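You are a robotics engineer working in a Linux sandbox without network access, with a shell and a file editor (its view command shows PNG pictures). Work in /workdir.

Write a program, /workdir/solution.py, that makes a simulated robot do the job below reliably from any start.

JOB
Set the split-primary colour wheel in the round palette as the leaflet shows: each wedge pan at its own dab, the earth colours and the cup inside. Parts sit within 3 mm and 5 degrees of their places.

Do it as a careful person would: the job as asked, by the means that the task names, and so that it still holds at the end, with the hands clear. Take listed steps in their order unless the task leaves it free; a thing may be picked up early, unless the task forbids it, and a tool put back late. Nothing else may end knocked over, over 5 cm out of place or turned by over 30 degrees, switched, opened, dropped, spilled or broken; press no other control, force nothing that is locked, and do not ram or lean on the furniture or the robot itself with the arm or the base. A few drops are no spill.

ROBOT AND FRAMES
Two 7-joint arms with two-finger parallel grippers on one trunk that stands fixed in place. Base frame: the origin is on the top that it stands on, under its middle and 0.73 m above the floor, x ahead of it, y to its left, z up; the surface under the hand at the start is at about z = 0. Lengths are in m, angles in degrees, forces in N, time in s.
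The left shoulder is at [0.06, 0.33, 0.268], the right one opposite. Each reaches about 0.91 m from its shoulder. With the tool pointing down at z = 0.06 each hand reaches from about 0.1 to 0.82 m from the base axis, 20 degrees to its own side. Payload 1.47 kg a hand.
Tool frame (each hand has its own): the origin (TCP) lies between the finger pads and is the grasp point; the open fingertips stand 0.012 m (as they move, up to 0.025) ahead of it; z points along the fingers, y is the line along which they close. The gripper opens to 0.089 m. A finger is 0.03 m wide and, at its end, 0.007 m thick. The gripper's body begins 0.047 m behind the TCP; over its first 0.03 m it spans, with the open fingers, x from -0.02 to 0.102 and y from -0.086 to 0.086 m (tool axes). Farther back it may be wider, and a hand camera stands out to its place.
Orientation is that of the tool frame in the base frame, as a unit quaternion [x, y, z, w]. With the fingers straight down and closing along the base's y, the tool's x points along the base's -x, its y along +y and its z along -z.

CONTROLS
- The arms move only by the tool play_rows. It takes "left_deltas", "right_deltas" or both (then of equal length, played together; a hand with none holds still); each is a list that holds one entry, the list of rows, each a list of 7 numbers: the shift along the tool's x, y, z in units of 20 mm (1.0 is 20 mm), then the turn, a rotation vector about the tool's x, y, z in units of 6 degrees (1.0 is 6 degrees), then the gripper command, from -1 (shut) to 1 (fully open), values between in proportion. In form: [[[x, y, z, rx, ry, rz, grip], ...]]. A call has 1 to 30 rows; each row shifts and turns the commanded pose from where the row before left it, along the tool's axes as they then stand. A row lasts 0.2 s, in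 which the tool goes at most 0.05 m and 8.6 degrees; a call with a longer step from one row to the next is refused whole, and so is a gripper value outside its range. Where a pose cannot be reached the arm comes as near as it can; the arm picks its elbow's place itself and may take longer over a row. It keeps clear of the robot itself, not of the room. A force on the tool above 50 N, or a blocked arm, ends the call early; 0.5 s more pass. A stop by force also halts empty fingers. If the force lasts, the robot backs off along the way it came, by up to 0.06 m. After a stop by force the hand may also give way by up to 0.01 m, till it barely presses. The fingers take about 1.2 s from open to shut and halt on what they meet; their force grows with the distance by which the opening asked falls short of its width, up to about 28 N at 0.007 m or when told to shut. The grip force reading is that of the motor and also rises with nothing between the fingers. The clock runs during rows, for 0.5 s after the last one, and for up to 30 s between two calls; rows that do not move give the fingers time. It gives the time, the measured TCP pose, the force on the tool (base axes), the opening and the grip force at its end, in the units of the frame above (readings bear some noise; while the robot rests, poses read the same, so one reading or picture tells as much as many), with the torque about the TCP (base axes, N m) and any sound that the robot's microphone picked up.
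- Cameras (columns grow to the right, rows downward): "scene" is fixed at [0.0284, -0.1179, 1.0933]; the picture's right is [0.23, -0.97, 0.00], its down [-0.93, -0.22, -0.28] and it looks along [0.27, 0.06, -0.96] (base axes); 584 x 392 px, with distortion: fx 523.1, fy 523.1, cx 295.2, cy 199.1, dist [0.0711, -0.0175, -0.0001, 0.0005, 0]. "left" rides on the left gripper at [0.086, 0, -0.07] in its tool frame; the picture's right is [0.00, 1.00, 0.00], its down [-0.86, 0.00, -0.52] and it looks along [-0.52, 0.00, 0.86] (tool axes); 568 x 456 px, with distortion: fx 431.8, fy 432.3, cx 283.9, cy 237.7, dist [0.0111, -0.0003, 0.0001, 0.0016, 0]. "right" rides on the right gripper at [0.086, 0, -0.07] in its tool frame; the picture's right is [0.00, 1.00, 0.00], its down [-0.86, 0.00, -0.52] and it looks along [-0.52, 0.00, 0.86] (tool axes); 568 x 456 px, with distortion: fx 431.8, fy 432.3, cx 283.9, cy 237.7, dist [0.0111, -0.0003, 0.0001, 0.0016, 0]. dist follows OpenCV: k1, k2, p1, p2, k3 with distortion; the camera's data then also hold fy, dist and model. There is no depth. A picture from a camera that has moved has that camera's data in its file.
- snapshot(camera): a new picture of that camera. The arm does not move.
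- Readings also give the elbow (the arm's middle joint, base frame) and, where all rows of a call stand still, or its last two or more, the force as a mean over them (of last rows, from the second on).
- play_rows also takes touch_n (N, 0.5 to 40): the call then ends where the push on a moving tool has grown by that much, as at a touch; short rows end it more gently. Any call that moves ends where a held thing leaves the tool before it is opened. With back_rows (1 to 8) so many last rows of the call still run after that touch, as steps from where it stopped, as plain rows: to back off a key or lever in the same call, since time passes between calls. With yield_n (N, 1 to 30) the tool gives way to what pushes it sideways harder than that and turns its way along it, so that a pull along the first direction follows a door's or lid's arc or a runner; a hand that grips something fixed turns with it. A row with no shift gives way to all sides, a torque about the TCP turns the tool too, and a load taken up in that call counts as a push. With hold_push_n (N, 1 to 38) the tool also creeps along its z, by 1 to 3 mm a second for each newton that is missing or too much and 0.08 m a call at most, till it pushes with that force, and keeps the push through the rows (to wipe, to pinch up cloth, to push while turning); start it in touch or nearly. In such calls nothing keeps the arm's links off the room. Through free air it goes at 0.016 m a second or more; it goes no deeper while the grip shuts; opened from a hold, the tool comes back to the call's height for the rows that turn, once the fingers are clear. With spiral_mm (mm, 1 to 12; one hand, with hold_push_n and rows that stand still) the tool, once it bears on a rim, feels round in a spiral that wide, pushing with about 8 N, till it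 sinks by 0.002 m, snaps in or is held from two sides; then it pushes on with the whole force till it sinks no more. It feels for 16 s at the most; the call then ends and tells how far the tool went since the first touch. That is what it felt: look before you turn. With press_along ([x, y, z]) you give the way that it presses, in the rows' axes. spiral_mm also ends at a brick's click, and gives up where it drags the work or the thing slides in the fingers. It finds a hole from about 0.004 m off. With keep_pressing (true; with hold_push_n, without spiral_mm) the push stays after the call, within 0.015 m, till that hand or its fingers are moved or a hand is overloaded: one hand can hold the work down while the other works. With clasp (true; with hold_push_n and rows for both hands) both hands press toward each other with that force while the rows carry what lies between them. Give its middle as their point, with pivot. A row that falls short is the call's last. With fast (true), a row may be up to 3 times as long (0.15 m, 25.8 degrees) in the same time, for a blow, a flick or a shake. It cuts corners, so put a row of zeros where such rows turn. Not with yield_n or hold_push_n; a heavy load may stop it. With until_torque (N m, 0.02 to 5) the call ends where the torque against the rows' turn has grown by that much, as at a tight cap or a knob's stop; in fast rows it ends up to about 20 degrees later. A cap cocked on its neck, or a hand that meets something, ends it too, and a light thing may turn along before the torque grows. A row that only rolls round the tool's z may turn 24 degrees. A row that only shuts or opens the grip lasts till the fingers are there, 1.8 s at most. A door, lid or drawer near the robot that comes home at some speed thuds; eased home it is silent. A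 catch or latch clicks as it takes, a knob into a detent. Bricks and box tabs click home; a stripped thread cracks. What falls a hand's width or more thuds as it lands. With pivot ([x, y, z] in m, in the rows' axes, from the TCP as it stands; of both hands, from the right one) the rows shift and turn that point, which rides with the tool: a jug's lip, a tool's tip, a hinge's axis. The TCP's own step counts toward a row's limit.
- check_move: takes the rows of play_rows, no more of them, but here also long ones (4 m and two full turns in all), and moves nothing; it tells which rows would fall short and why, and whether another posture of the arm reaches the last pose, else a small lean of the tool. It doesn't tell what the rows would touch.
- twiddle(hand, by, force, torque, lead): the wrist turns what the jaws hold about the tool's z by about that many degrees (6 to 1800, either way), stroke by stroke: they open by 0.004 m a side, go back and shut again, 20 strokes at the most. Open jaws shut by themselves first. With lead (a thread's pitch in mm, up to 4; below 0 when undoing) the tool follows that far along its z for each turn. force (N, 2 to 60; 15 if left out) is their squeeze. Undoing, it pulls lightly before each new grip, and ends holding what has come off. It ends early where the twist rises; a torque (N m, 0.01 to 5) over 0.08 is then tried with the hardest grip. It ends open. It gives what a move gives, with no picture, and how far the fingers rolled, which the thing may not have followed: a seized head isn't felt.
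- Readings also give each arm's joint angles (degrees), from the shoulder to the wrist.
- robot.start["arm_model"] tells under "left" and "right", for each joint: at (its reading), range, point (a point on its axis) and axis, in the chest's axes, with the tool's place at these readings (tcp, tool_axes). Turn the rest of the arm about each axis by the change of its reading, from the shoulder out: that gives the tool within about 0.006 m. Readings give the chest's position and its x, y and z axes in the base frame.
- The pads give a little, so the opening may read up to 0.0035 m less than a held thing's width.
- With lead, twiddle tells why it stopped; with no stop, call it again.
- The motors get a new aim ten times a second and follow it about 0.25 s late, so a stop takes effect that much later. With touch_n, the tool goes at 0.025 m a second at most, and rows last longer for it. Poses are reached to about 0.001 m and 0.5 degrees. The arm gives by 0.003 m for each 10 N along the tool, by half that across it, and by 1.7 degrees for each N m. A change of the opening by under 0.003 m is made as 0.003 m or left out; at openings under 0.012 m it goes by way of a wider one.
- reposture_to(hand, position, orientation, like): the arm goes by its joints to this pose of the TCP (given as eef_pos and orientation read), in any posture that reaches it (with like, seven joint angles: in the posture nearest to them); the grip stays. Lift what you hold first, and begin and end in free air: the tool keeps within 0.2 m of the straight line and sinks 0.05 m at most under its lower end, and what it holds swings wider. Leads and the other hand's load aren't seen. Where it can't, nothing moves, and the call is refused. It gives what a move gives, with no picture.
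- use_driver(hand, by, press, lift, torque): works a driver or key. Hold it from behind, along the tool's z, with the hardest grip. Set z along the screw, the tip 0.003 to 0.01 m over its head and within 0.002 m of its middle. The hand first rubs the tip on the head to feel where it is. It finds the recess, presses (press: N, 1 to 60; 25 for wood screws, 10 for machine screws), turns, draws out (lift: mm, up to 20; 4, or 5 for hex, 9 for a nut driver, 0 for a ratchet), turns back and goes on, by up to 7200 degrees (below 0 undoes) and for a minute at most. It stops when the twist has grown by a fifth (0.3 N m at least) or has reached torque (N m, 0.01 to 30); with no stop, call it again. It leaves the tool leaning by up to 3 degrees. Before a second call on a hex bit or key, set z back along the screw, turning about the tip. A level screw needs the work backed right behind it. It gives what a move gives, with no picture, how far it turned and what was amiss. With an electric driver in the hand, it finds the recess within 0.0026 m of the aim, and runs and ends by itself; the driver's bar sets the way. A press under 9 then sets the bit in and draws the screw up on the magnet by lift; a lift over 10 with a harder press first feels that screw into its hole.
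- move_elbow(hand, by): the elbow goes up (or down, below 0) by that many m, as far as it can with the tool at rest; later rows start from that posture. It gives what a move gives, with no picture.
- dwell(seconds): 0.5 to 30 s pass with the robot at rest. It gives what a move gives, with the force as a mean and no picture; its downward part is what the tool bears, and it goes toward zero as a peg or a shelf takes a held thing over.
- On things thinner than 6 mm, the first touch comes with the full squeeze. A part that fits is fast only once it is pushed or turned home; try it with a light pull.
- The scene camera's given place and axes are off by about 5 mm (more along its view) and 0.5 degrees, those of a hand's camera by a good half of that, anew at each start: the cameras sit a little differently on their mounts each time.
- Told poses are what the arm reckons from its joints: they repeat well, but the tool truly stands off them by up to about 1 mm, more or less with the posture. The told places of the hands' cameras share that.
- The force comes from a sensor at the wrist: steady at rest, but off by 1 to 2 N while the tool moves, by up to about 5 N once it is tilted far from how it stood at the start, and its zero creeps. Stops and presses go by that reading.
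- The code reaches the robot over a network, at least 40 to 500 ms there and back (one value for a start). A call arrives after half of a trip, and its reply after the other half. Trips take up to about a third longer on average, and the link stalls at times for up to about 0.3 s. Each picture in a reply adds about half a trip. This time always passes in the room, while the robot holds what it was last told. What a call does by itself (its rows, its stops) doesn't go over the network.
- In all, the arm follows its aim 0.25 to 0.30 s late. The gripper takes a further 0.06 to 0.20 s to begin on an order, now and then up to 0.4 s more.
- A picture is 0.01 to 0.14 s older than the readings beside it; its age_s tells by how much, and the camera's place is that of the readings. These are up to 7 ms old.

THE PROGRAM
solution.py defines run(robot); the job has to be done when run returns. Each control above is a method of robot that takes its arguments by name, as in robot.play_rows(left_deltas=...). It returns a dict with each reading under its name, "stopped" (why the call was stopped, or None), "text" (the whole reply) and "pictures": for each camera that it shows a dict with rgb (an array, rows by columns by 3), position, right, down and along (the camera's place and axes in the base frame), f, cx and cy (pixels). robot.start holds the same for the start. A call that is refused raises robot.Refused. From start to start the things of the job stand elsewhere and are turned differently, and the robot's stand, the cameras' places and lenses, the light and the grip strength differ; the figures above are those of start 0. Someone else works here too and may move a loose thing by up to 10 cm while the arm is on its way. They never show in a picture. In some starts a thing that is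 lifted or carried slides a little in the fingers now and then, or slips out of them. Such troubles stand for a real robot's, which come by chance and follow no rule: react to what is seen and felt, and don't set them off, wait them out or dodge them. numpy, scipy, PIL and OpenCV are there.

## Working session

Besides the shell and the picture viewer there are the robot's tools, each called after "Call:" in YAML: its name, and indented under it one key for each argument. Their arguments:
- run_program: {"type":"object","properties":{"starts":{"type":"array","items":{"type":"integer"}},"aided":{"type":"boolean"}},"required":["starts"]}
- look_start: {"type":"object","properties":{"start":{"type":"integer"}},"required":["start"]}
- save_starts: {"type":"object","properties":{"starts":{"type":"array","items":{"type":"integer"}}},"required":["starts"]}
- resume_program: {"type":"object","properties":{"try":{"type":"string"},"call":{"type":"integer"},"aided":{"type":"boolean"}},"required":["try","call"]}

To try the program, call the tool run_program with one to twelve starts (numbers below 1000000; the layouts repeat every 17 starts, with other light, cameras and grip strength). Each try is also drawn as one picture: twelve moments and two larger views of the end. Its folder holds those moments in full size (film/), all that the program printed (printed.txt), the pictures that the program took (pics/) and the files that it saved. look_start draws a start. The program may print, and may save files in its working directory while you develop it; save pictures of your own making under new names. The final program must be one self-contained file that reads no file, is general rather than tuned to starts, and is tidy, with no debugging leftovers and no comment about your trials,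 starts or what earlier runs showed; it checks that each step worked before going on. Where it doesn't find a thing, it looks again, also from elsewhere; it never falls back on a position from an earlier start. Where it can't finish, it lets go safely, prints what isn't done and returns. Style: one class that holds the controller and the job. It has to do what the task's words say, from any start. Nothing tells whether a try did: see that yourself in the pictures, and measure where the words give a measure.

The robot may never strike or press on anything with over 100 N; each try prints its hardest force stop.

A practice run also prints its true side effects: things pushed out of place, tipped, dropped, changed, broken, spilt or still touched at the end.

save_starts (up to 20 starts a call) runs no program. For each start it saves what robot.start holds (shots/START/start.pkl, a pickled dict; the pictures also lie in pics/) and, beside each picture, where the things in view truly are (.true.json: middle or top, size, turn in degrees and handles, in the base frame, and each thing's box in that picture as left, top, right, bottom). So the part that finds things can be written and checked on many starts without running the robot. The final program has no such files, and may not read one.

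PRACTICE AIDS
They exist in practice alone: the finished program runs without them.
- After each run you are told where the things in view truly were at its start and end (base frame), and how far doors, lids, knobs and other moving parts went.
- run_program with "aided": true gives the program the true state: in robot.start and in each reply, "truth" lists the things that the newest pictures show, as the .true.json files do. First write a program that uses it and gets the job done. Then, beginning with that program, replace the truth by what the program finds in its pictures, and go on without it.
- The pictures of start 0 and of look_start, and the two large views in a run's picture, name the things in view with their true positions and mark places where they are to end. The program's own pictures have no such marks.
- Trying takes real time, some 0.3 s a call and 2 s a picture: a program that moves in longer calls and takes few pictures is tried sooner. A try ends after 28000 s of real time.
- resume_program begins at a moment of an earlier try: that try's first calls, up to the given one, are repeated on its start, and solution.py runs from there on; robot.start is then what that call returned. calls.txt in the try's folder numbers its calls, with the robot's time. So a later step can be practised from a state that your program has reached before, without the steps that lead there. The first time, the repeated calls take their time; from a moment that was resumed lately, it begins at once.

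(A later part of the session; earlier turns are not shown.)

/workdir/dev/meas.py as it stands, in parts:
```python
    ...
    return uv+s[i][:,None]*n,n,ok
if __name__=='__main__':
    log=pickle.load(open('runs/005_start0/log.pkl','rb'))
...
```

Call:
run_program:
  starts: [1,2,8,10,11,13]
  aided: true

```text
start 1: the program ran to its end; ended at 143 s after 94 calls; force stops 0; side effects: none; picture: runs/008_start1/film.png
truly, at the start (base frame, m): scarlet wedge pan middle [0.364, 0.3, 0.022], turned 27.0 degrees; mixed orange wedge pan middle [0.227, -0.277, 0.022], turned 128.0 degrees; gamboge wedge pan middle [0.403, 0.109, 0.022], turned 130.0 degrees; lemon yellow wedge pan middle [0.316, -0.418, 0.022], turned 178.0 degrees; phthalo blue wedge pan middle [0.427, -0.497, 0.022], turned 77.0 degrees; ultramarine wedge pan middle [0.34, 0.193, 0.022], turned -3.0 degrees; mixed violet wedge pan middle [0.398, -0.291, 0.022], turned -80.0 degrees; permanent rose wedge pan middle [0.188, -0.493, 0.018], turned 60.0 degrees; yellow ochre round pan middle [0.34, 0.105, 0.022], turned -90.0 degrees; red sienna round pan middle [0.177, -0.376, 0.015], turned -91.0 degrees; raw umber round pan middle [0.438, 0.234, 0.022], turned 91.0 degrees; sap green round pan middle [0.287, -0.552, 0.015], turned -1.0 degrees; indigo round pan middle [0.26, 0.232, 0.022], turned -134.0 degrees; cool grey round pan middle [0.34, -0.295, 0.022], turned -90.0 degrees; steel dipper cup middle [0.468, -0.414, 0.032], turned 86.0 degrees; colour wheel leaflet middle [0.608, -0.168, 0.133], turned -90.0 degrees
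truly, at the end (base frame, m): mixed orange wedge pan middle [0.227, -0.277, 0.022], turned 128.0 degrees; gamboge wedge pan middle [0.403, 0.109, 0.022], turned 130.0 degrees; lemon yellow wedge pan middle [0.316, -0.418, 0.022], turned 178.0 degrees; mixed green wedge pan middle [0.209, 0.13, 0.022], turned 3.0 degrees; phthalo blue wedge pan middle [0.427, -0.497, 0.022], turned 77.0 degrees; ultramarine wedge pan middle [0.34, 0.193, 0.022], turned -3.0 degrees; mixed violet wedge pan middle [0.398, -0.291, 0.022], turned -80.0 degrees; permanent rose wedge pan middle [0.188, -0.493, 0.018], turned 60.0 degrees; yellow ochre round pan middle [0.34, 0.105, 0.022], turned -90.0 degrees; red sienna round pan middle [0.177, -0.376, 0.015], turned -91.0 degrees; sap green round pan middle [0.287, -0.552, 0.015], turned -1.0 degrees; indigo round pan middle [0.26, 0.232, 0.022], turned -134.0 degrees; cool grey round pan middle [0.34, -0.295, 0.022], turned -90.0 degrees; steel dipper cup middle [0.468, -0.414, 0.032], turned 86.0 degrees; round palette middle [0.34, -0.095, 0.02], turned -90.0 degrees; colour wheel board middle [0.34, -0.095, 0.006], turned -90.0 degrees
['mixed green wedge pan'] []
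centre [ 0.34  -0.095  0.   ]
REP survey left None [  25.    2.    0.  104.    9.   78. -118.] [16.1, 2.3, 8.8, 104.1, 8.8, 78.0, -117.2]
pal right 2 0.2
t 143.4 30 cpu 4.07051376

start 2: the program ran to its end; ended at 152 s after 96 calls; force stops 0; side effects: none; picture: runs/008_start2/film.png
truly, at the start (base frame, m): scarlet wedge pan middle [0.318, 0.22, 0.022], turned 86.0 degrees; gamboge wedge pan middle [0.371, 0.023, 0.022], turned 27.0 degrees; lemon yellow wedge pan middle [0.303, -0.456, 0.022], turned -152.0 degrees; mixed green wedge pan middle [0.214, 0.029, 0.022], turned -176.0 degrees; phthalo blue wedge pan middle [0.417, -0.497, 0.022], turned -17.0 degrees; ultramarine wedge pan middle [0.258, 0.145, 0.022], turned -82.0 degrees; mixed violet wedge pan middle [0.384, -0.331, 0.022], turned 173.0 degrees; permanent rose wedge pan middle [0.151, -0.543, 0.022], turned -20.0 degrees; yellow ochre round pan middle [0.29, 0.055, 0.022], turned -90.0 degrees; red sienna round pan middle [0.204, -0.472, 0.022], turned 174.0 degrees; raw umber round pan middle [0.452, 0.198, 0.015], turned 90.0 degrees; sap green round pan middle [0.253, -0.554, 0.022], turned -93.0 degrees; indigo round pan middle [0.124, 0.144, 0.015], turned 87.0 degrees; cool grey round pan middle [0.29, -0.345, 0.022], turned -90.0 degrees; steel dipper cup middle [0.395, -0.388, 0.032], turned 23.0 degrees; colour wheel leaflet middle [0.552, -0.164, 0.133], turned -88.0 degrees
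truly, at the end (base frame, m): scarlet wedge pan middle [0.318, 0.22, 0.022], turned 86.0 degrees; mixed orange wedge pan middle [0.229, -0.351, 0.022], turned 53.0 degrees; gamboge wedge pan middle [0.371, 0.023, 0.022], turned 27.0 degrees; lemon yellow wedge pan middle [0.303, -0.456, 0.022], turned -152.0 degrees; mixed green wedge pan middle [0.214, 0.029, 0.022], turned -176.0 degrees; phthalo blue wedge pan middle [0.417, -0.497, 0.022], turned -17.0 degrees; ultramarine wedge pan middle [0.258, 0.145, 0.022], turned -82.0 degrees; mixed violet wedge pan middle [0.384, -0.331, 0.022], turned 173.0 degrees; permanent rose wedge pan middle [0.151, -0.543, 0.022], turned -20.0 degrees; yellow ochre round pan middle [0.29, 0.055, 0.022], turned -90.0 degrees; red sienna round pan middle [0.204, -0.472, 0.022], turned 174.0 degrees; raw umber round pan middle [0.452, 0.198, 0.015], turned 90.0 degrees; sap green round pan middle [0.253, -0.554, 0.022], turned -93.0 degrees; indigo round pan middle [0.124, 0.144, 0.015], turned 87.0 degrees; cool grey round pan middle [0.29, -0.345, 0.022], turned -90.0 degrees; steel dipper cup middle [0.395, -0.388, 0.032], turned 23.0 degrees
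['round palette', 'mixed orange wedge pan'] [{'name': 'round palette', 'centre': [0.29, -0.145, 0.02], 'size': [0.252, 0.252, 0.015], 'yaw': -90.0, 'tilt': 0, 'foot_top_z': [0.012, 0.027]}]
survey left 2 0.4
close raw umber round pan left 2 0.2
REP close raw umber round pan left None [ 14.  -2.  16. 138.   1.  44.  11.] [5.1, -1.7, 25.0, 137.8, 0.9, 44.4, 10.9]
close raw umber round pan left 2 0.2
close indigo round pan left 2 0.1
close indigo round pan left 3 0.3
pal right 3 0.2
t 151.4 28 cpu 4.214225932

start 8: the program ran to its end; ended at 133 s after 89 calls; force stops 0; side effects: none; picture: runs/008_start8/film.png
truly, at the start (base frame, m): scarlet wedge pan middle [0.328, 0.356, 0.022], turned 36.0 degrees; mixed orange wedge pan middle [0.279, -0.228, 0.022], turned -17.0 degrees; gamboge wedge pan middle [0.413, 0.139, 0.022], turned -155.0 degrees; lemon yellow wedge pan middle [0.34, -0.333, 0.022], turned 178.0 degrees; mixed green wedge pan middle [0.26, 0.142, 0.022], turned 174.0 degrees; phthalo blue wedge pan middle [0.388, -0.461, 0.022], turned 41.0 degrees; ultramarine wedge pan middle [0.314, 0.235, 0.022], turned 145.0 degrees; mixed violet wedge pan middle [0.432, -0.245, 0.022], turned 0.0 degrees; permanent rose wedge pan middle [0.191, -0.428, 0.019], turned 113.0 degrees; yellow ochre round pan middle [0.34, 0.155, 0.022], turned -90.0 degrees; red sienna round pan middle [0.214, -0.339, 0.022], turned -95.0 degrees; raw umber round pan middle [0.492, 0.219, 0.016], turned -163.0 degrees; sap green round pan middle [0.32, -0.387, 0.022], turned -35.0 degrees; indigo round pan middle [0.217, 0.213, 0.022], turned -78.0 degrees; cool grey round pan middle [0.354, -0.218, 0.022], turned 139.0 degrees; steel dipper cup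 middle [0.479, -0.369, 0.032], turned 81.0 degrees
truly, at the end (base frame, m): scarlet wedge pan middle [0.328, 0.356, 0.022], turned 36.0 degrees; mixed orange wedge pan middle [0.279, -0.228, 0.022], turned -17.0 degrees; gamboge wedge pan middle [0.413, 0.139, 0.022], turned -155.0 degrees; lemon yellow wedge pan middle [0.34, -0.333, 0.022], turned 178.0 degrees; mixed green wedge pan middle [0.26, 0.142, 0.022], turned 174.0 degrees; phthalo blue wedge pan middle [0.388, -0.461, 0.022], turned 41.0 degrees; ultramarine wedge pan middle [0.314, 0.235, 0.022], turned 145.0 degrees; mixed violet wedge pan middle [0.432, -0.245, 0.022], turned 0.0 degrees; permanent rose wedge pan middle [0.191, -0.428, 0.019], turned 113.0 degrees; yellow ochre round pan middle [0.34, 0.155, 0.022], turned -90.0 degrees; red sienna round pan middle [0.214, -0.339, 0.022], turned -95.0 degrees; raw umber round pan middle [0.492, 0.219, 0.016], turned -163.0 degrees; sap green round pan middle [0.32, -0.387, 0.022], turned -35.0 degrees; indigo round pan middle [0.217, 0.213, 0.022], turned -78.0 degrees; cool grey round pan middle [0.354, -0.218, 0.022], turned 139.0 degrees; steel dipper cup middle [0.479, -0.369, 0.032], turned 81.0 degrees
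[] []
centre [ 0.34  -0.045  0.   ]
REP pal left None [ 54.   4.   0. 116.  -0.  60. -26.] [44.1, 4.4, 10.5, 115.6, -1.1, 60.2, -25.1]
REP pal left None [  55.   -1.    0.  122.   -0.   59. -125.] [41.7, -1.2, 13.3, 122.2, 0.5, 58.9, -125.3]
REP close raw umber round pan left None [ 15.   1.   0. 127.   0.  53. -45.] [-1.4, 0.5, 16.5, 127.0, -0.1, 52.2, -44.7]
pal right 2 0.1
REP survey right None [   8.   -5.    0.  112.    8.   80. -134.] [-0.6, -5.2, 8.6, 112.1, 8.1, 80.0, -134.1]
t 132.8 28 cpu 3.666821392

start 10: the program ran to its end; ended at 135 s after 95 calls; force stops 0; side effects: none; picture: runs/008_start10/film.png
truly, at the start (base frame, m): scarlet wedge pan middle [0.279, 0.292, 0.022], turned 125.0 degrees; mixed orange wedge pan middle [0.253, -0.289, 0.022], turned -88.0 degrees; gamboge wedge pan middle [0.382, 0.105, 0.022], turned 169.0 degrees; lemon yellow wedge pan middle [0.288, -0.37, 0.022], turned 148.0 degrees; mixed green wedge pan middle [0.134, 0.081, 0.015], turned -89.0 degrees; phthalo blue wedge pan middle [0.44, -0.534, 0.015], turned 50.0 degrees; ultramarine wedge pan middle [0.275, 0.191, 0.022], turned -12.0 degrees; mixed violet wedge pan middle [0.396, -0.276, 0.022], turned -134.0 degrees; permanent rose wedge pan middle [0.141, -0.453, 0.019], turned -177.0 degrees; yellow ochre round pan middle [0.29, 0.105, 0.022], turned -90.0 degrees; red sienna round pan middle [0.17, -0.362, 0.022], turned -147.0 degrees; raw umber round pan middle [0.382, 0.166, 0.022], turned 120.0 degrees; sap green round pan middle [0.276, -0.444, 0.022], turned -157.0 degrees; indigo round pan middle [0.152, 0.228, 0.022], turned 149.0 degrees; cool grey round pan middle [0.312, -0.255, 0.022], turned -13.0 degrees; steel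 dipper cup middle [0.421, -0.382, 0.032], turned -159.0 degrees
truly, at the end (base frame, m): scarlet wedge pan middle [0.279, 0.292, 0.022], turned 125.0 degrees; mixed orange wedge pan middle [0.253, -0.289, 0.022], turned -88.0 degrees; gamboge wedge pan middle [0.382, 0.105, 0.022], turned 169.0 degrees; lemon yellow wedge pan middle [0.288, -0.37, 0.022], turned 148.0 degrees; mixed green wedge pan middle [0.134, 0.081, 0.015], turned -89.0 degrees; ultramarine wedge pan middle [0.275, 0.191, 0.022], turned -12.0 degrees; mixed violet wedge pan middle [0.396, -0.276, 0.022], turned -134.0 degrees; permanent rose wedge pan middle [0.141, -0.453, 0.019], turned -177.0 degrees; yellow ochre round pan middle [0.29, 0.105, 0.022], turned -90.0 degrees; red sienna round pan middle [0.17, -0.362, 0.022], turned -147.0 degrees; raw umber round pan middle [0.382, 0.166, 0.022], turned 120.0 degrees; sap green round pan middle [0.276, -0.444, 0.022], turned -157.0 degrees; indigo round pan middle [0.152, 0.228, 0.022], turned 149.0 degrees; cool grey round pan middle [0.312, -0.255, 0.022], turned -13.0 degrees; steel dipper cup middle [0.421, -0.382, 0.032], turned -159.0 degrees; round palette middle [0.29, -0.095, 0.02], turned -90.0 degrees
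[] []
centre [ 0.29  -0.095  0.   ]
REP pal left None [ 60.   6.   0. 114.   0.  60.  60.] [51.0, 5.6, 9.0, 114.0, -1.0, 60.4, 60.3]
REP pal left None [  64.    2.    0.  118.    0.   60. -116.] [51.5, 2.2, 12.4, 118.3, -0.8, 59.6, -115.7]
pal right 2 0.1
REP close phthalo blue wedge pan right None [-32.  -1.   0. 142.  17.  33. 114.] [-22.6, -1.3, -9.0, 141.9, 17.0, 33.2, 114.7]
t 135.2 30 cpu 3.897417281

start 11: the program ran to its end; ended at 162 s after 95 calls; force stops 0; side effects: none; picture: runs/008_start11/film.png
truly, at the start (base frame, m): scarlet wedge pan middle [0.338, 0.457, 0.022], turned -26.0 degrees; mixed orange wedge pan middle [0.188, -0.108, 0.019], turned 15.0 degrees; gamboge wedge pan middle [0.412, 0.245, 0.022], turned -133.0 degrees; lemon yellow wedge pan middle [0.384, -0.206, 0.022], turned -154.0 degrees; mixed green wedge pan middle [0.172, 0.298, 0.016], turned 87.0 degrees; phthalo blue wedge pan middle [0.419, -0.363, 0.022], turned 123.0 degrees; ultramarine wedge pan middle [0.308, 0.362, 0.022], turned 99.0 degrees; mixed violet wedge pan middle [0.458, -0.13, 0.022], turned -92.0 degrees; permanent rose wedge pan middle [0.214, -0.342, 0.022], turned 46.0 degrees; yellow ochre round pan middle [0.334, 0.219, 0.022], turned 179.0 degrees; red sienna round pan middle [0.226, -0.166, 0.022], turned -14.0 degrees; raw umber round pan middle [0.474, 0.395, 0.022], turned 31.0 degrees; sap green round pan middle [0.317, -0.357, 0.022], turned 167.0 degrees; indigo round pan middle [0.234, 0.383, 0.022], turned -38.0 degrees; cool grey round pan middle [0.378, -0.108, 0.022], turned -40.0 degrees; steel dipper cup middle [0.534, -0.205, 0.018], turned 100.0 degrees
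truly, at the end (base frame, m): scarlet wedge pan middle [0.338, 0.457, 0.022], turned -26.0 degrees; mixed orange wedge pan middle [0.188, -0.108, 0.019], turned 15.0 degrees; gamboge wedge pan middle [0.412, 0.245, 0.022], turned -133.0 degrees; lemon yellow wedge pan middle [0.384, -0.206, 0.022], turned -154.0 degrees; mixed green wedge pan middle [0.172, 0.298, 0.016], turned 87.0 degrees; phthalo blue wedge pan middle [0.419, -0.363, 0.022], turned 123.0 degrees; ultramarine wedge pan middle [0.308, 0.362, 0.022], turned 99.0 degrees; mixed violet wedge pan middle [0.458, -0.13, 0.022], turned -92.0 degrees; permanent rose wedge pan middle [0.214, -0.342, 0.022], turned 46.0 degrees; yellow ochre round pan middle [0.334, 0.219, 0.022], turned 179.0 degrees; red sienna round pan middle [0.226, -0.166, 0.022], turned -14.0 degrees; raw umber round pan middle [0.474, 0.395, 0.022], turned 31.0 degrees; sap green round pan middle [0.317, -0.357, 0.022], turned 167.0 degrees; indigo round pan middle [0.234, 0.383, 0.022], turned -38.0 degrees; cool grey round pan middle [0.378, -0.108, 0.022], turned -40.0 degrees; steel dipper cup middle [0.534, -0.205, 0.018], turned 100.0 degrees
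[] []
centre [0.34  0.055 0.   ]
pal right 2 0.2
close steel dipper cup right 2 0.1
t 161.5 30 cpu 4.094721321

start 13: the program ran to its end; ended at 153 s after 104 calls; force stops 0; side effects: none; picture: runs/008_start13/film.png
truly, at the start (base frame, m): scarlet wedge pan middle [0.309, 0.399, 0.022], turned 78.0 degrees; mixed orange wedge pan middle [0.19, -0.163, 0.019], turned 30.0 degrees; gamboge wedge pan middle [0.432, 0.255, 0.022], turned 169.0 degrees; lemon yellow wedge pan middle [0.296, -0.224, 0.022], turned -40.0 degrees; mixed green wedge pan middle [0.281, 0.246, 0.022], turned 135.0 degrees; phthalo blue wedge pan middle [0.464, -0.338, 0.022], turned 27.0 degrees; ultramarine wedge pan middle [0.377, 0.359, 0.022], turned -79.0 degrees; mixed violet wedge pan middle [0.407, -0.13, 0.022], turned 171.0 degrees; permanent rose wedge pan middle [0.212, -0.333, 0.022], turned 77.0 degrees; yellow ochre round pan middle [0.356, 0.234, 0.022], turned -59.0 degrees; red sienna round pan middle [0.223, -0.255, 0.022], turned 5.0 degrees; raw umber round pan middle [0.493, 0.378, 0.015], turned 35.0 degrees; sap green round pan middle [0.308, -0.396, 0.015], turned 178.0 degrees; indigo round pan middle [0.186, 0.364, 0.015], turned 86.0 degrees; cool grey round pan middle [0.33, -0.115, 0.022], turned -174.0 degrees; steel dipper cup middle [0.449, -0.243, 0.032], turned 36.0 degrees
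truly, at the end (base frame, m): scarlet wedge pan middle [0.309, 0.399, 0.022], turned 78.0 degrees; mixed orange wedge pan middle [0.19, -0.163, 0.019], turned 30.0 degrees; gamboge wedge pan middle [0.432, 0.255, 0.022], turned 169.0 degrees; lemon yellow wedge pan middle [0.296, -0.224, 0.022], turned -40.0 degrees; mixed green wedge pan middle [0.281, 0.246, 0.022], turned 135.0 degrees; phthalo blue wedge pan middle [0.464, -0.338, 0.022], turned 27.0 degrees; ultramarine wedge pan middle [0.377, 0.359, 0.022], turned -79.0 degrees; mixed violet wedge pan middle [0.407, -0.13, 0.022], turned 171.0 degrees; permanent rose wedge pan middle [0.212, -0.333, 0.022], turned 77.0 degrees; yellow ochre round pan middle [0.356, 0.234, 0.022], turned -59.0 degrees; red sienna round pan middle [0.223, -0.255, 0.022], turned 5.0 degrees; sap green round pan middle [0.308, -0.396, 0.015], turned 178.0 degrees; indigo round pan middle [0.186, 0.364, 0.015], turned 86.0 degrees; cool grey round pan middle [0.33, -0.115, 0.022], turned -174.0 degrees; steel dipper cup middle [0.449, -0.243, 0.032], turned 36.0 degrees; round palette middle [0.34, 0.055, 0.02], turned -90.0 degrees
[] []
centre [0.34  0.055 0.   ]
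close raw umber round pan left 2 0.2
close raw umber round pan left 2 0.1
close raw umber round pan left 2 0.1
close indigo round pan left 2 0.2
pal right 2 0.1
t 153.0 32 cpu 4.23427667
```

```bash
cd /workdir; cat > dev/show.py <<'E'
import sys,pickle,cv2,numpy as np
def mosaic(ims,cols,out='v/a.png'):
    ims=list(ims); H=max(i.shape[0] for i in ims);W=max(i.shape[1] for i in ims)
    ims=[np.pad(i,((0,H-i.shape[0]),(0,W-i.shape[1]),(0,0))) for i in ims]
    while len(ims)%cols: ims.append(ims[0]*0)
    cv2.imwrite(out,np.vstack([np.hstack(ims[i:i+cols]) for i in range(0,len(ims),cols)]))
def load(run): return pickle.load(open(f'runs/{run}/log.pkl','rb'))
if __name__=='__main__':
    L=load(sys.argv[1])['log']; sc=float(sys.argv[2]); ims=[]
    idx=[int(a) for a in sys.argv[4:]] or range(len(L))
    for i in idx:
        e=L[i]; im=cv2.resize(cv2.imdecode(e['pic']['rgb'],1)[:,:,::-1],None,fx=sc,fy=sc,interpolation=cv2.INTER_AREA)
        cv2.putText(im,f"{i} {e['tag'][:22]}",(3,12),0,.45,(255,255,0),1); ims.append(im)
    mosaic(ims,int(sys.argv[3]))
E
python dev/show.py 008_start11 0.5 6
```

```text
(no output)
```

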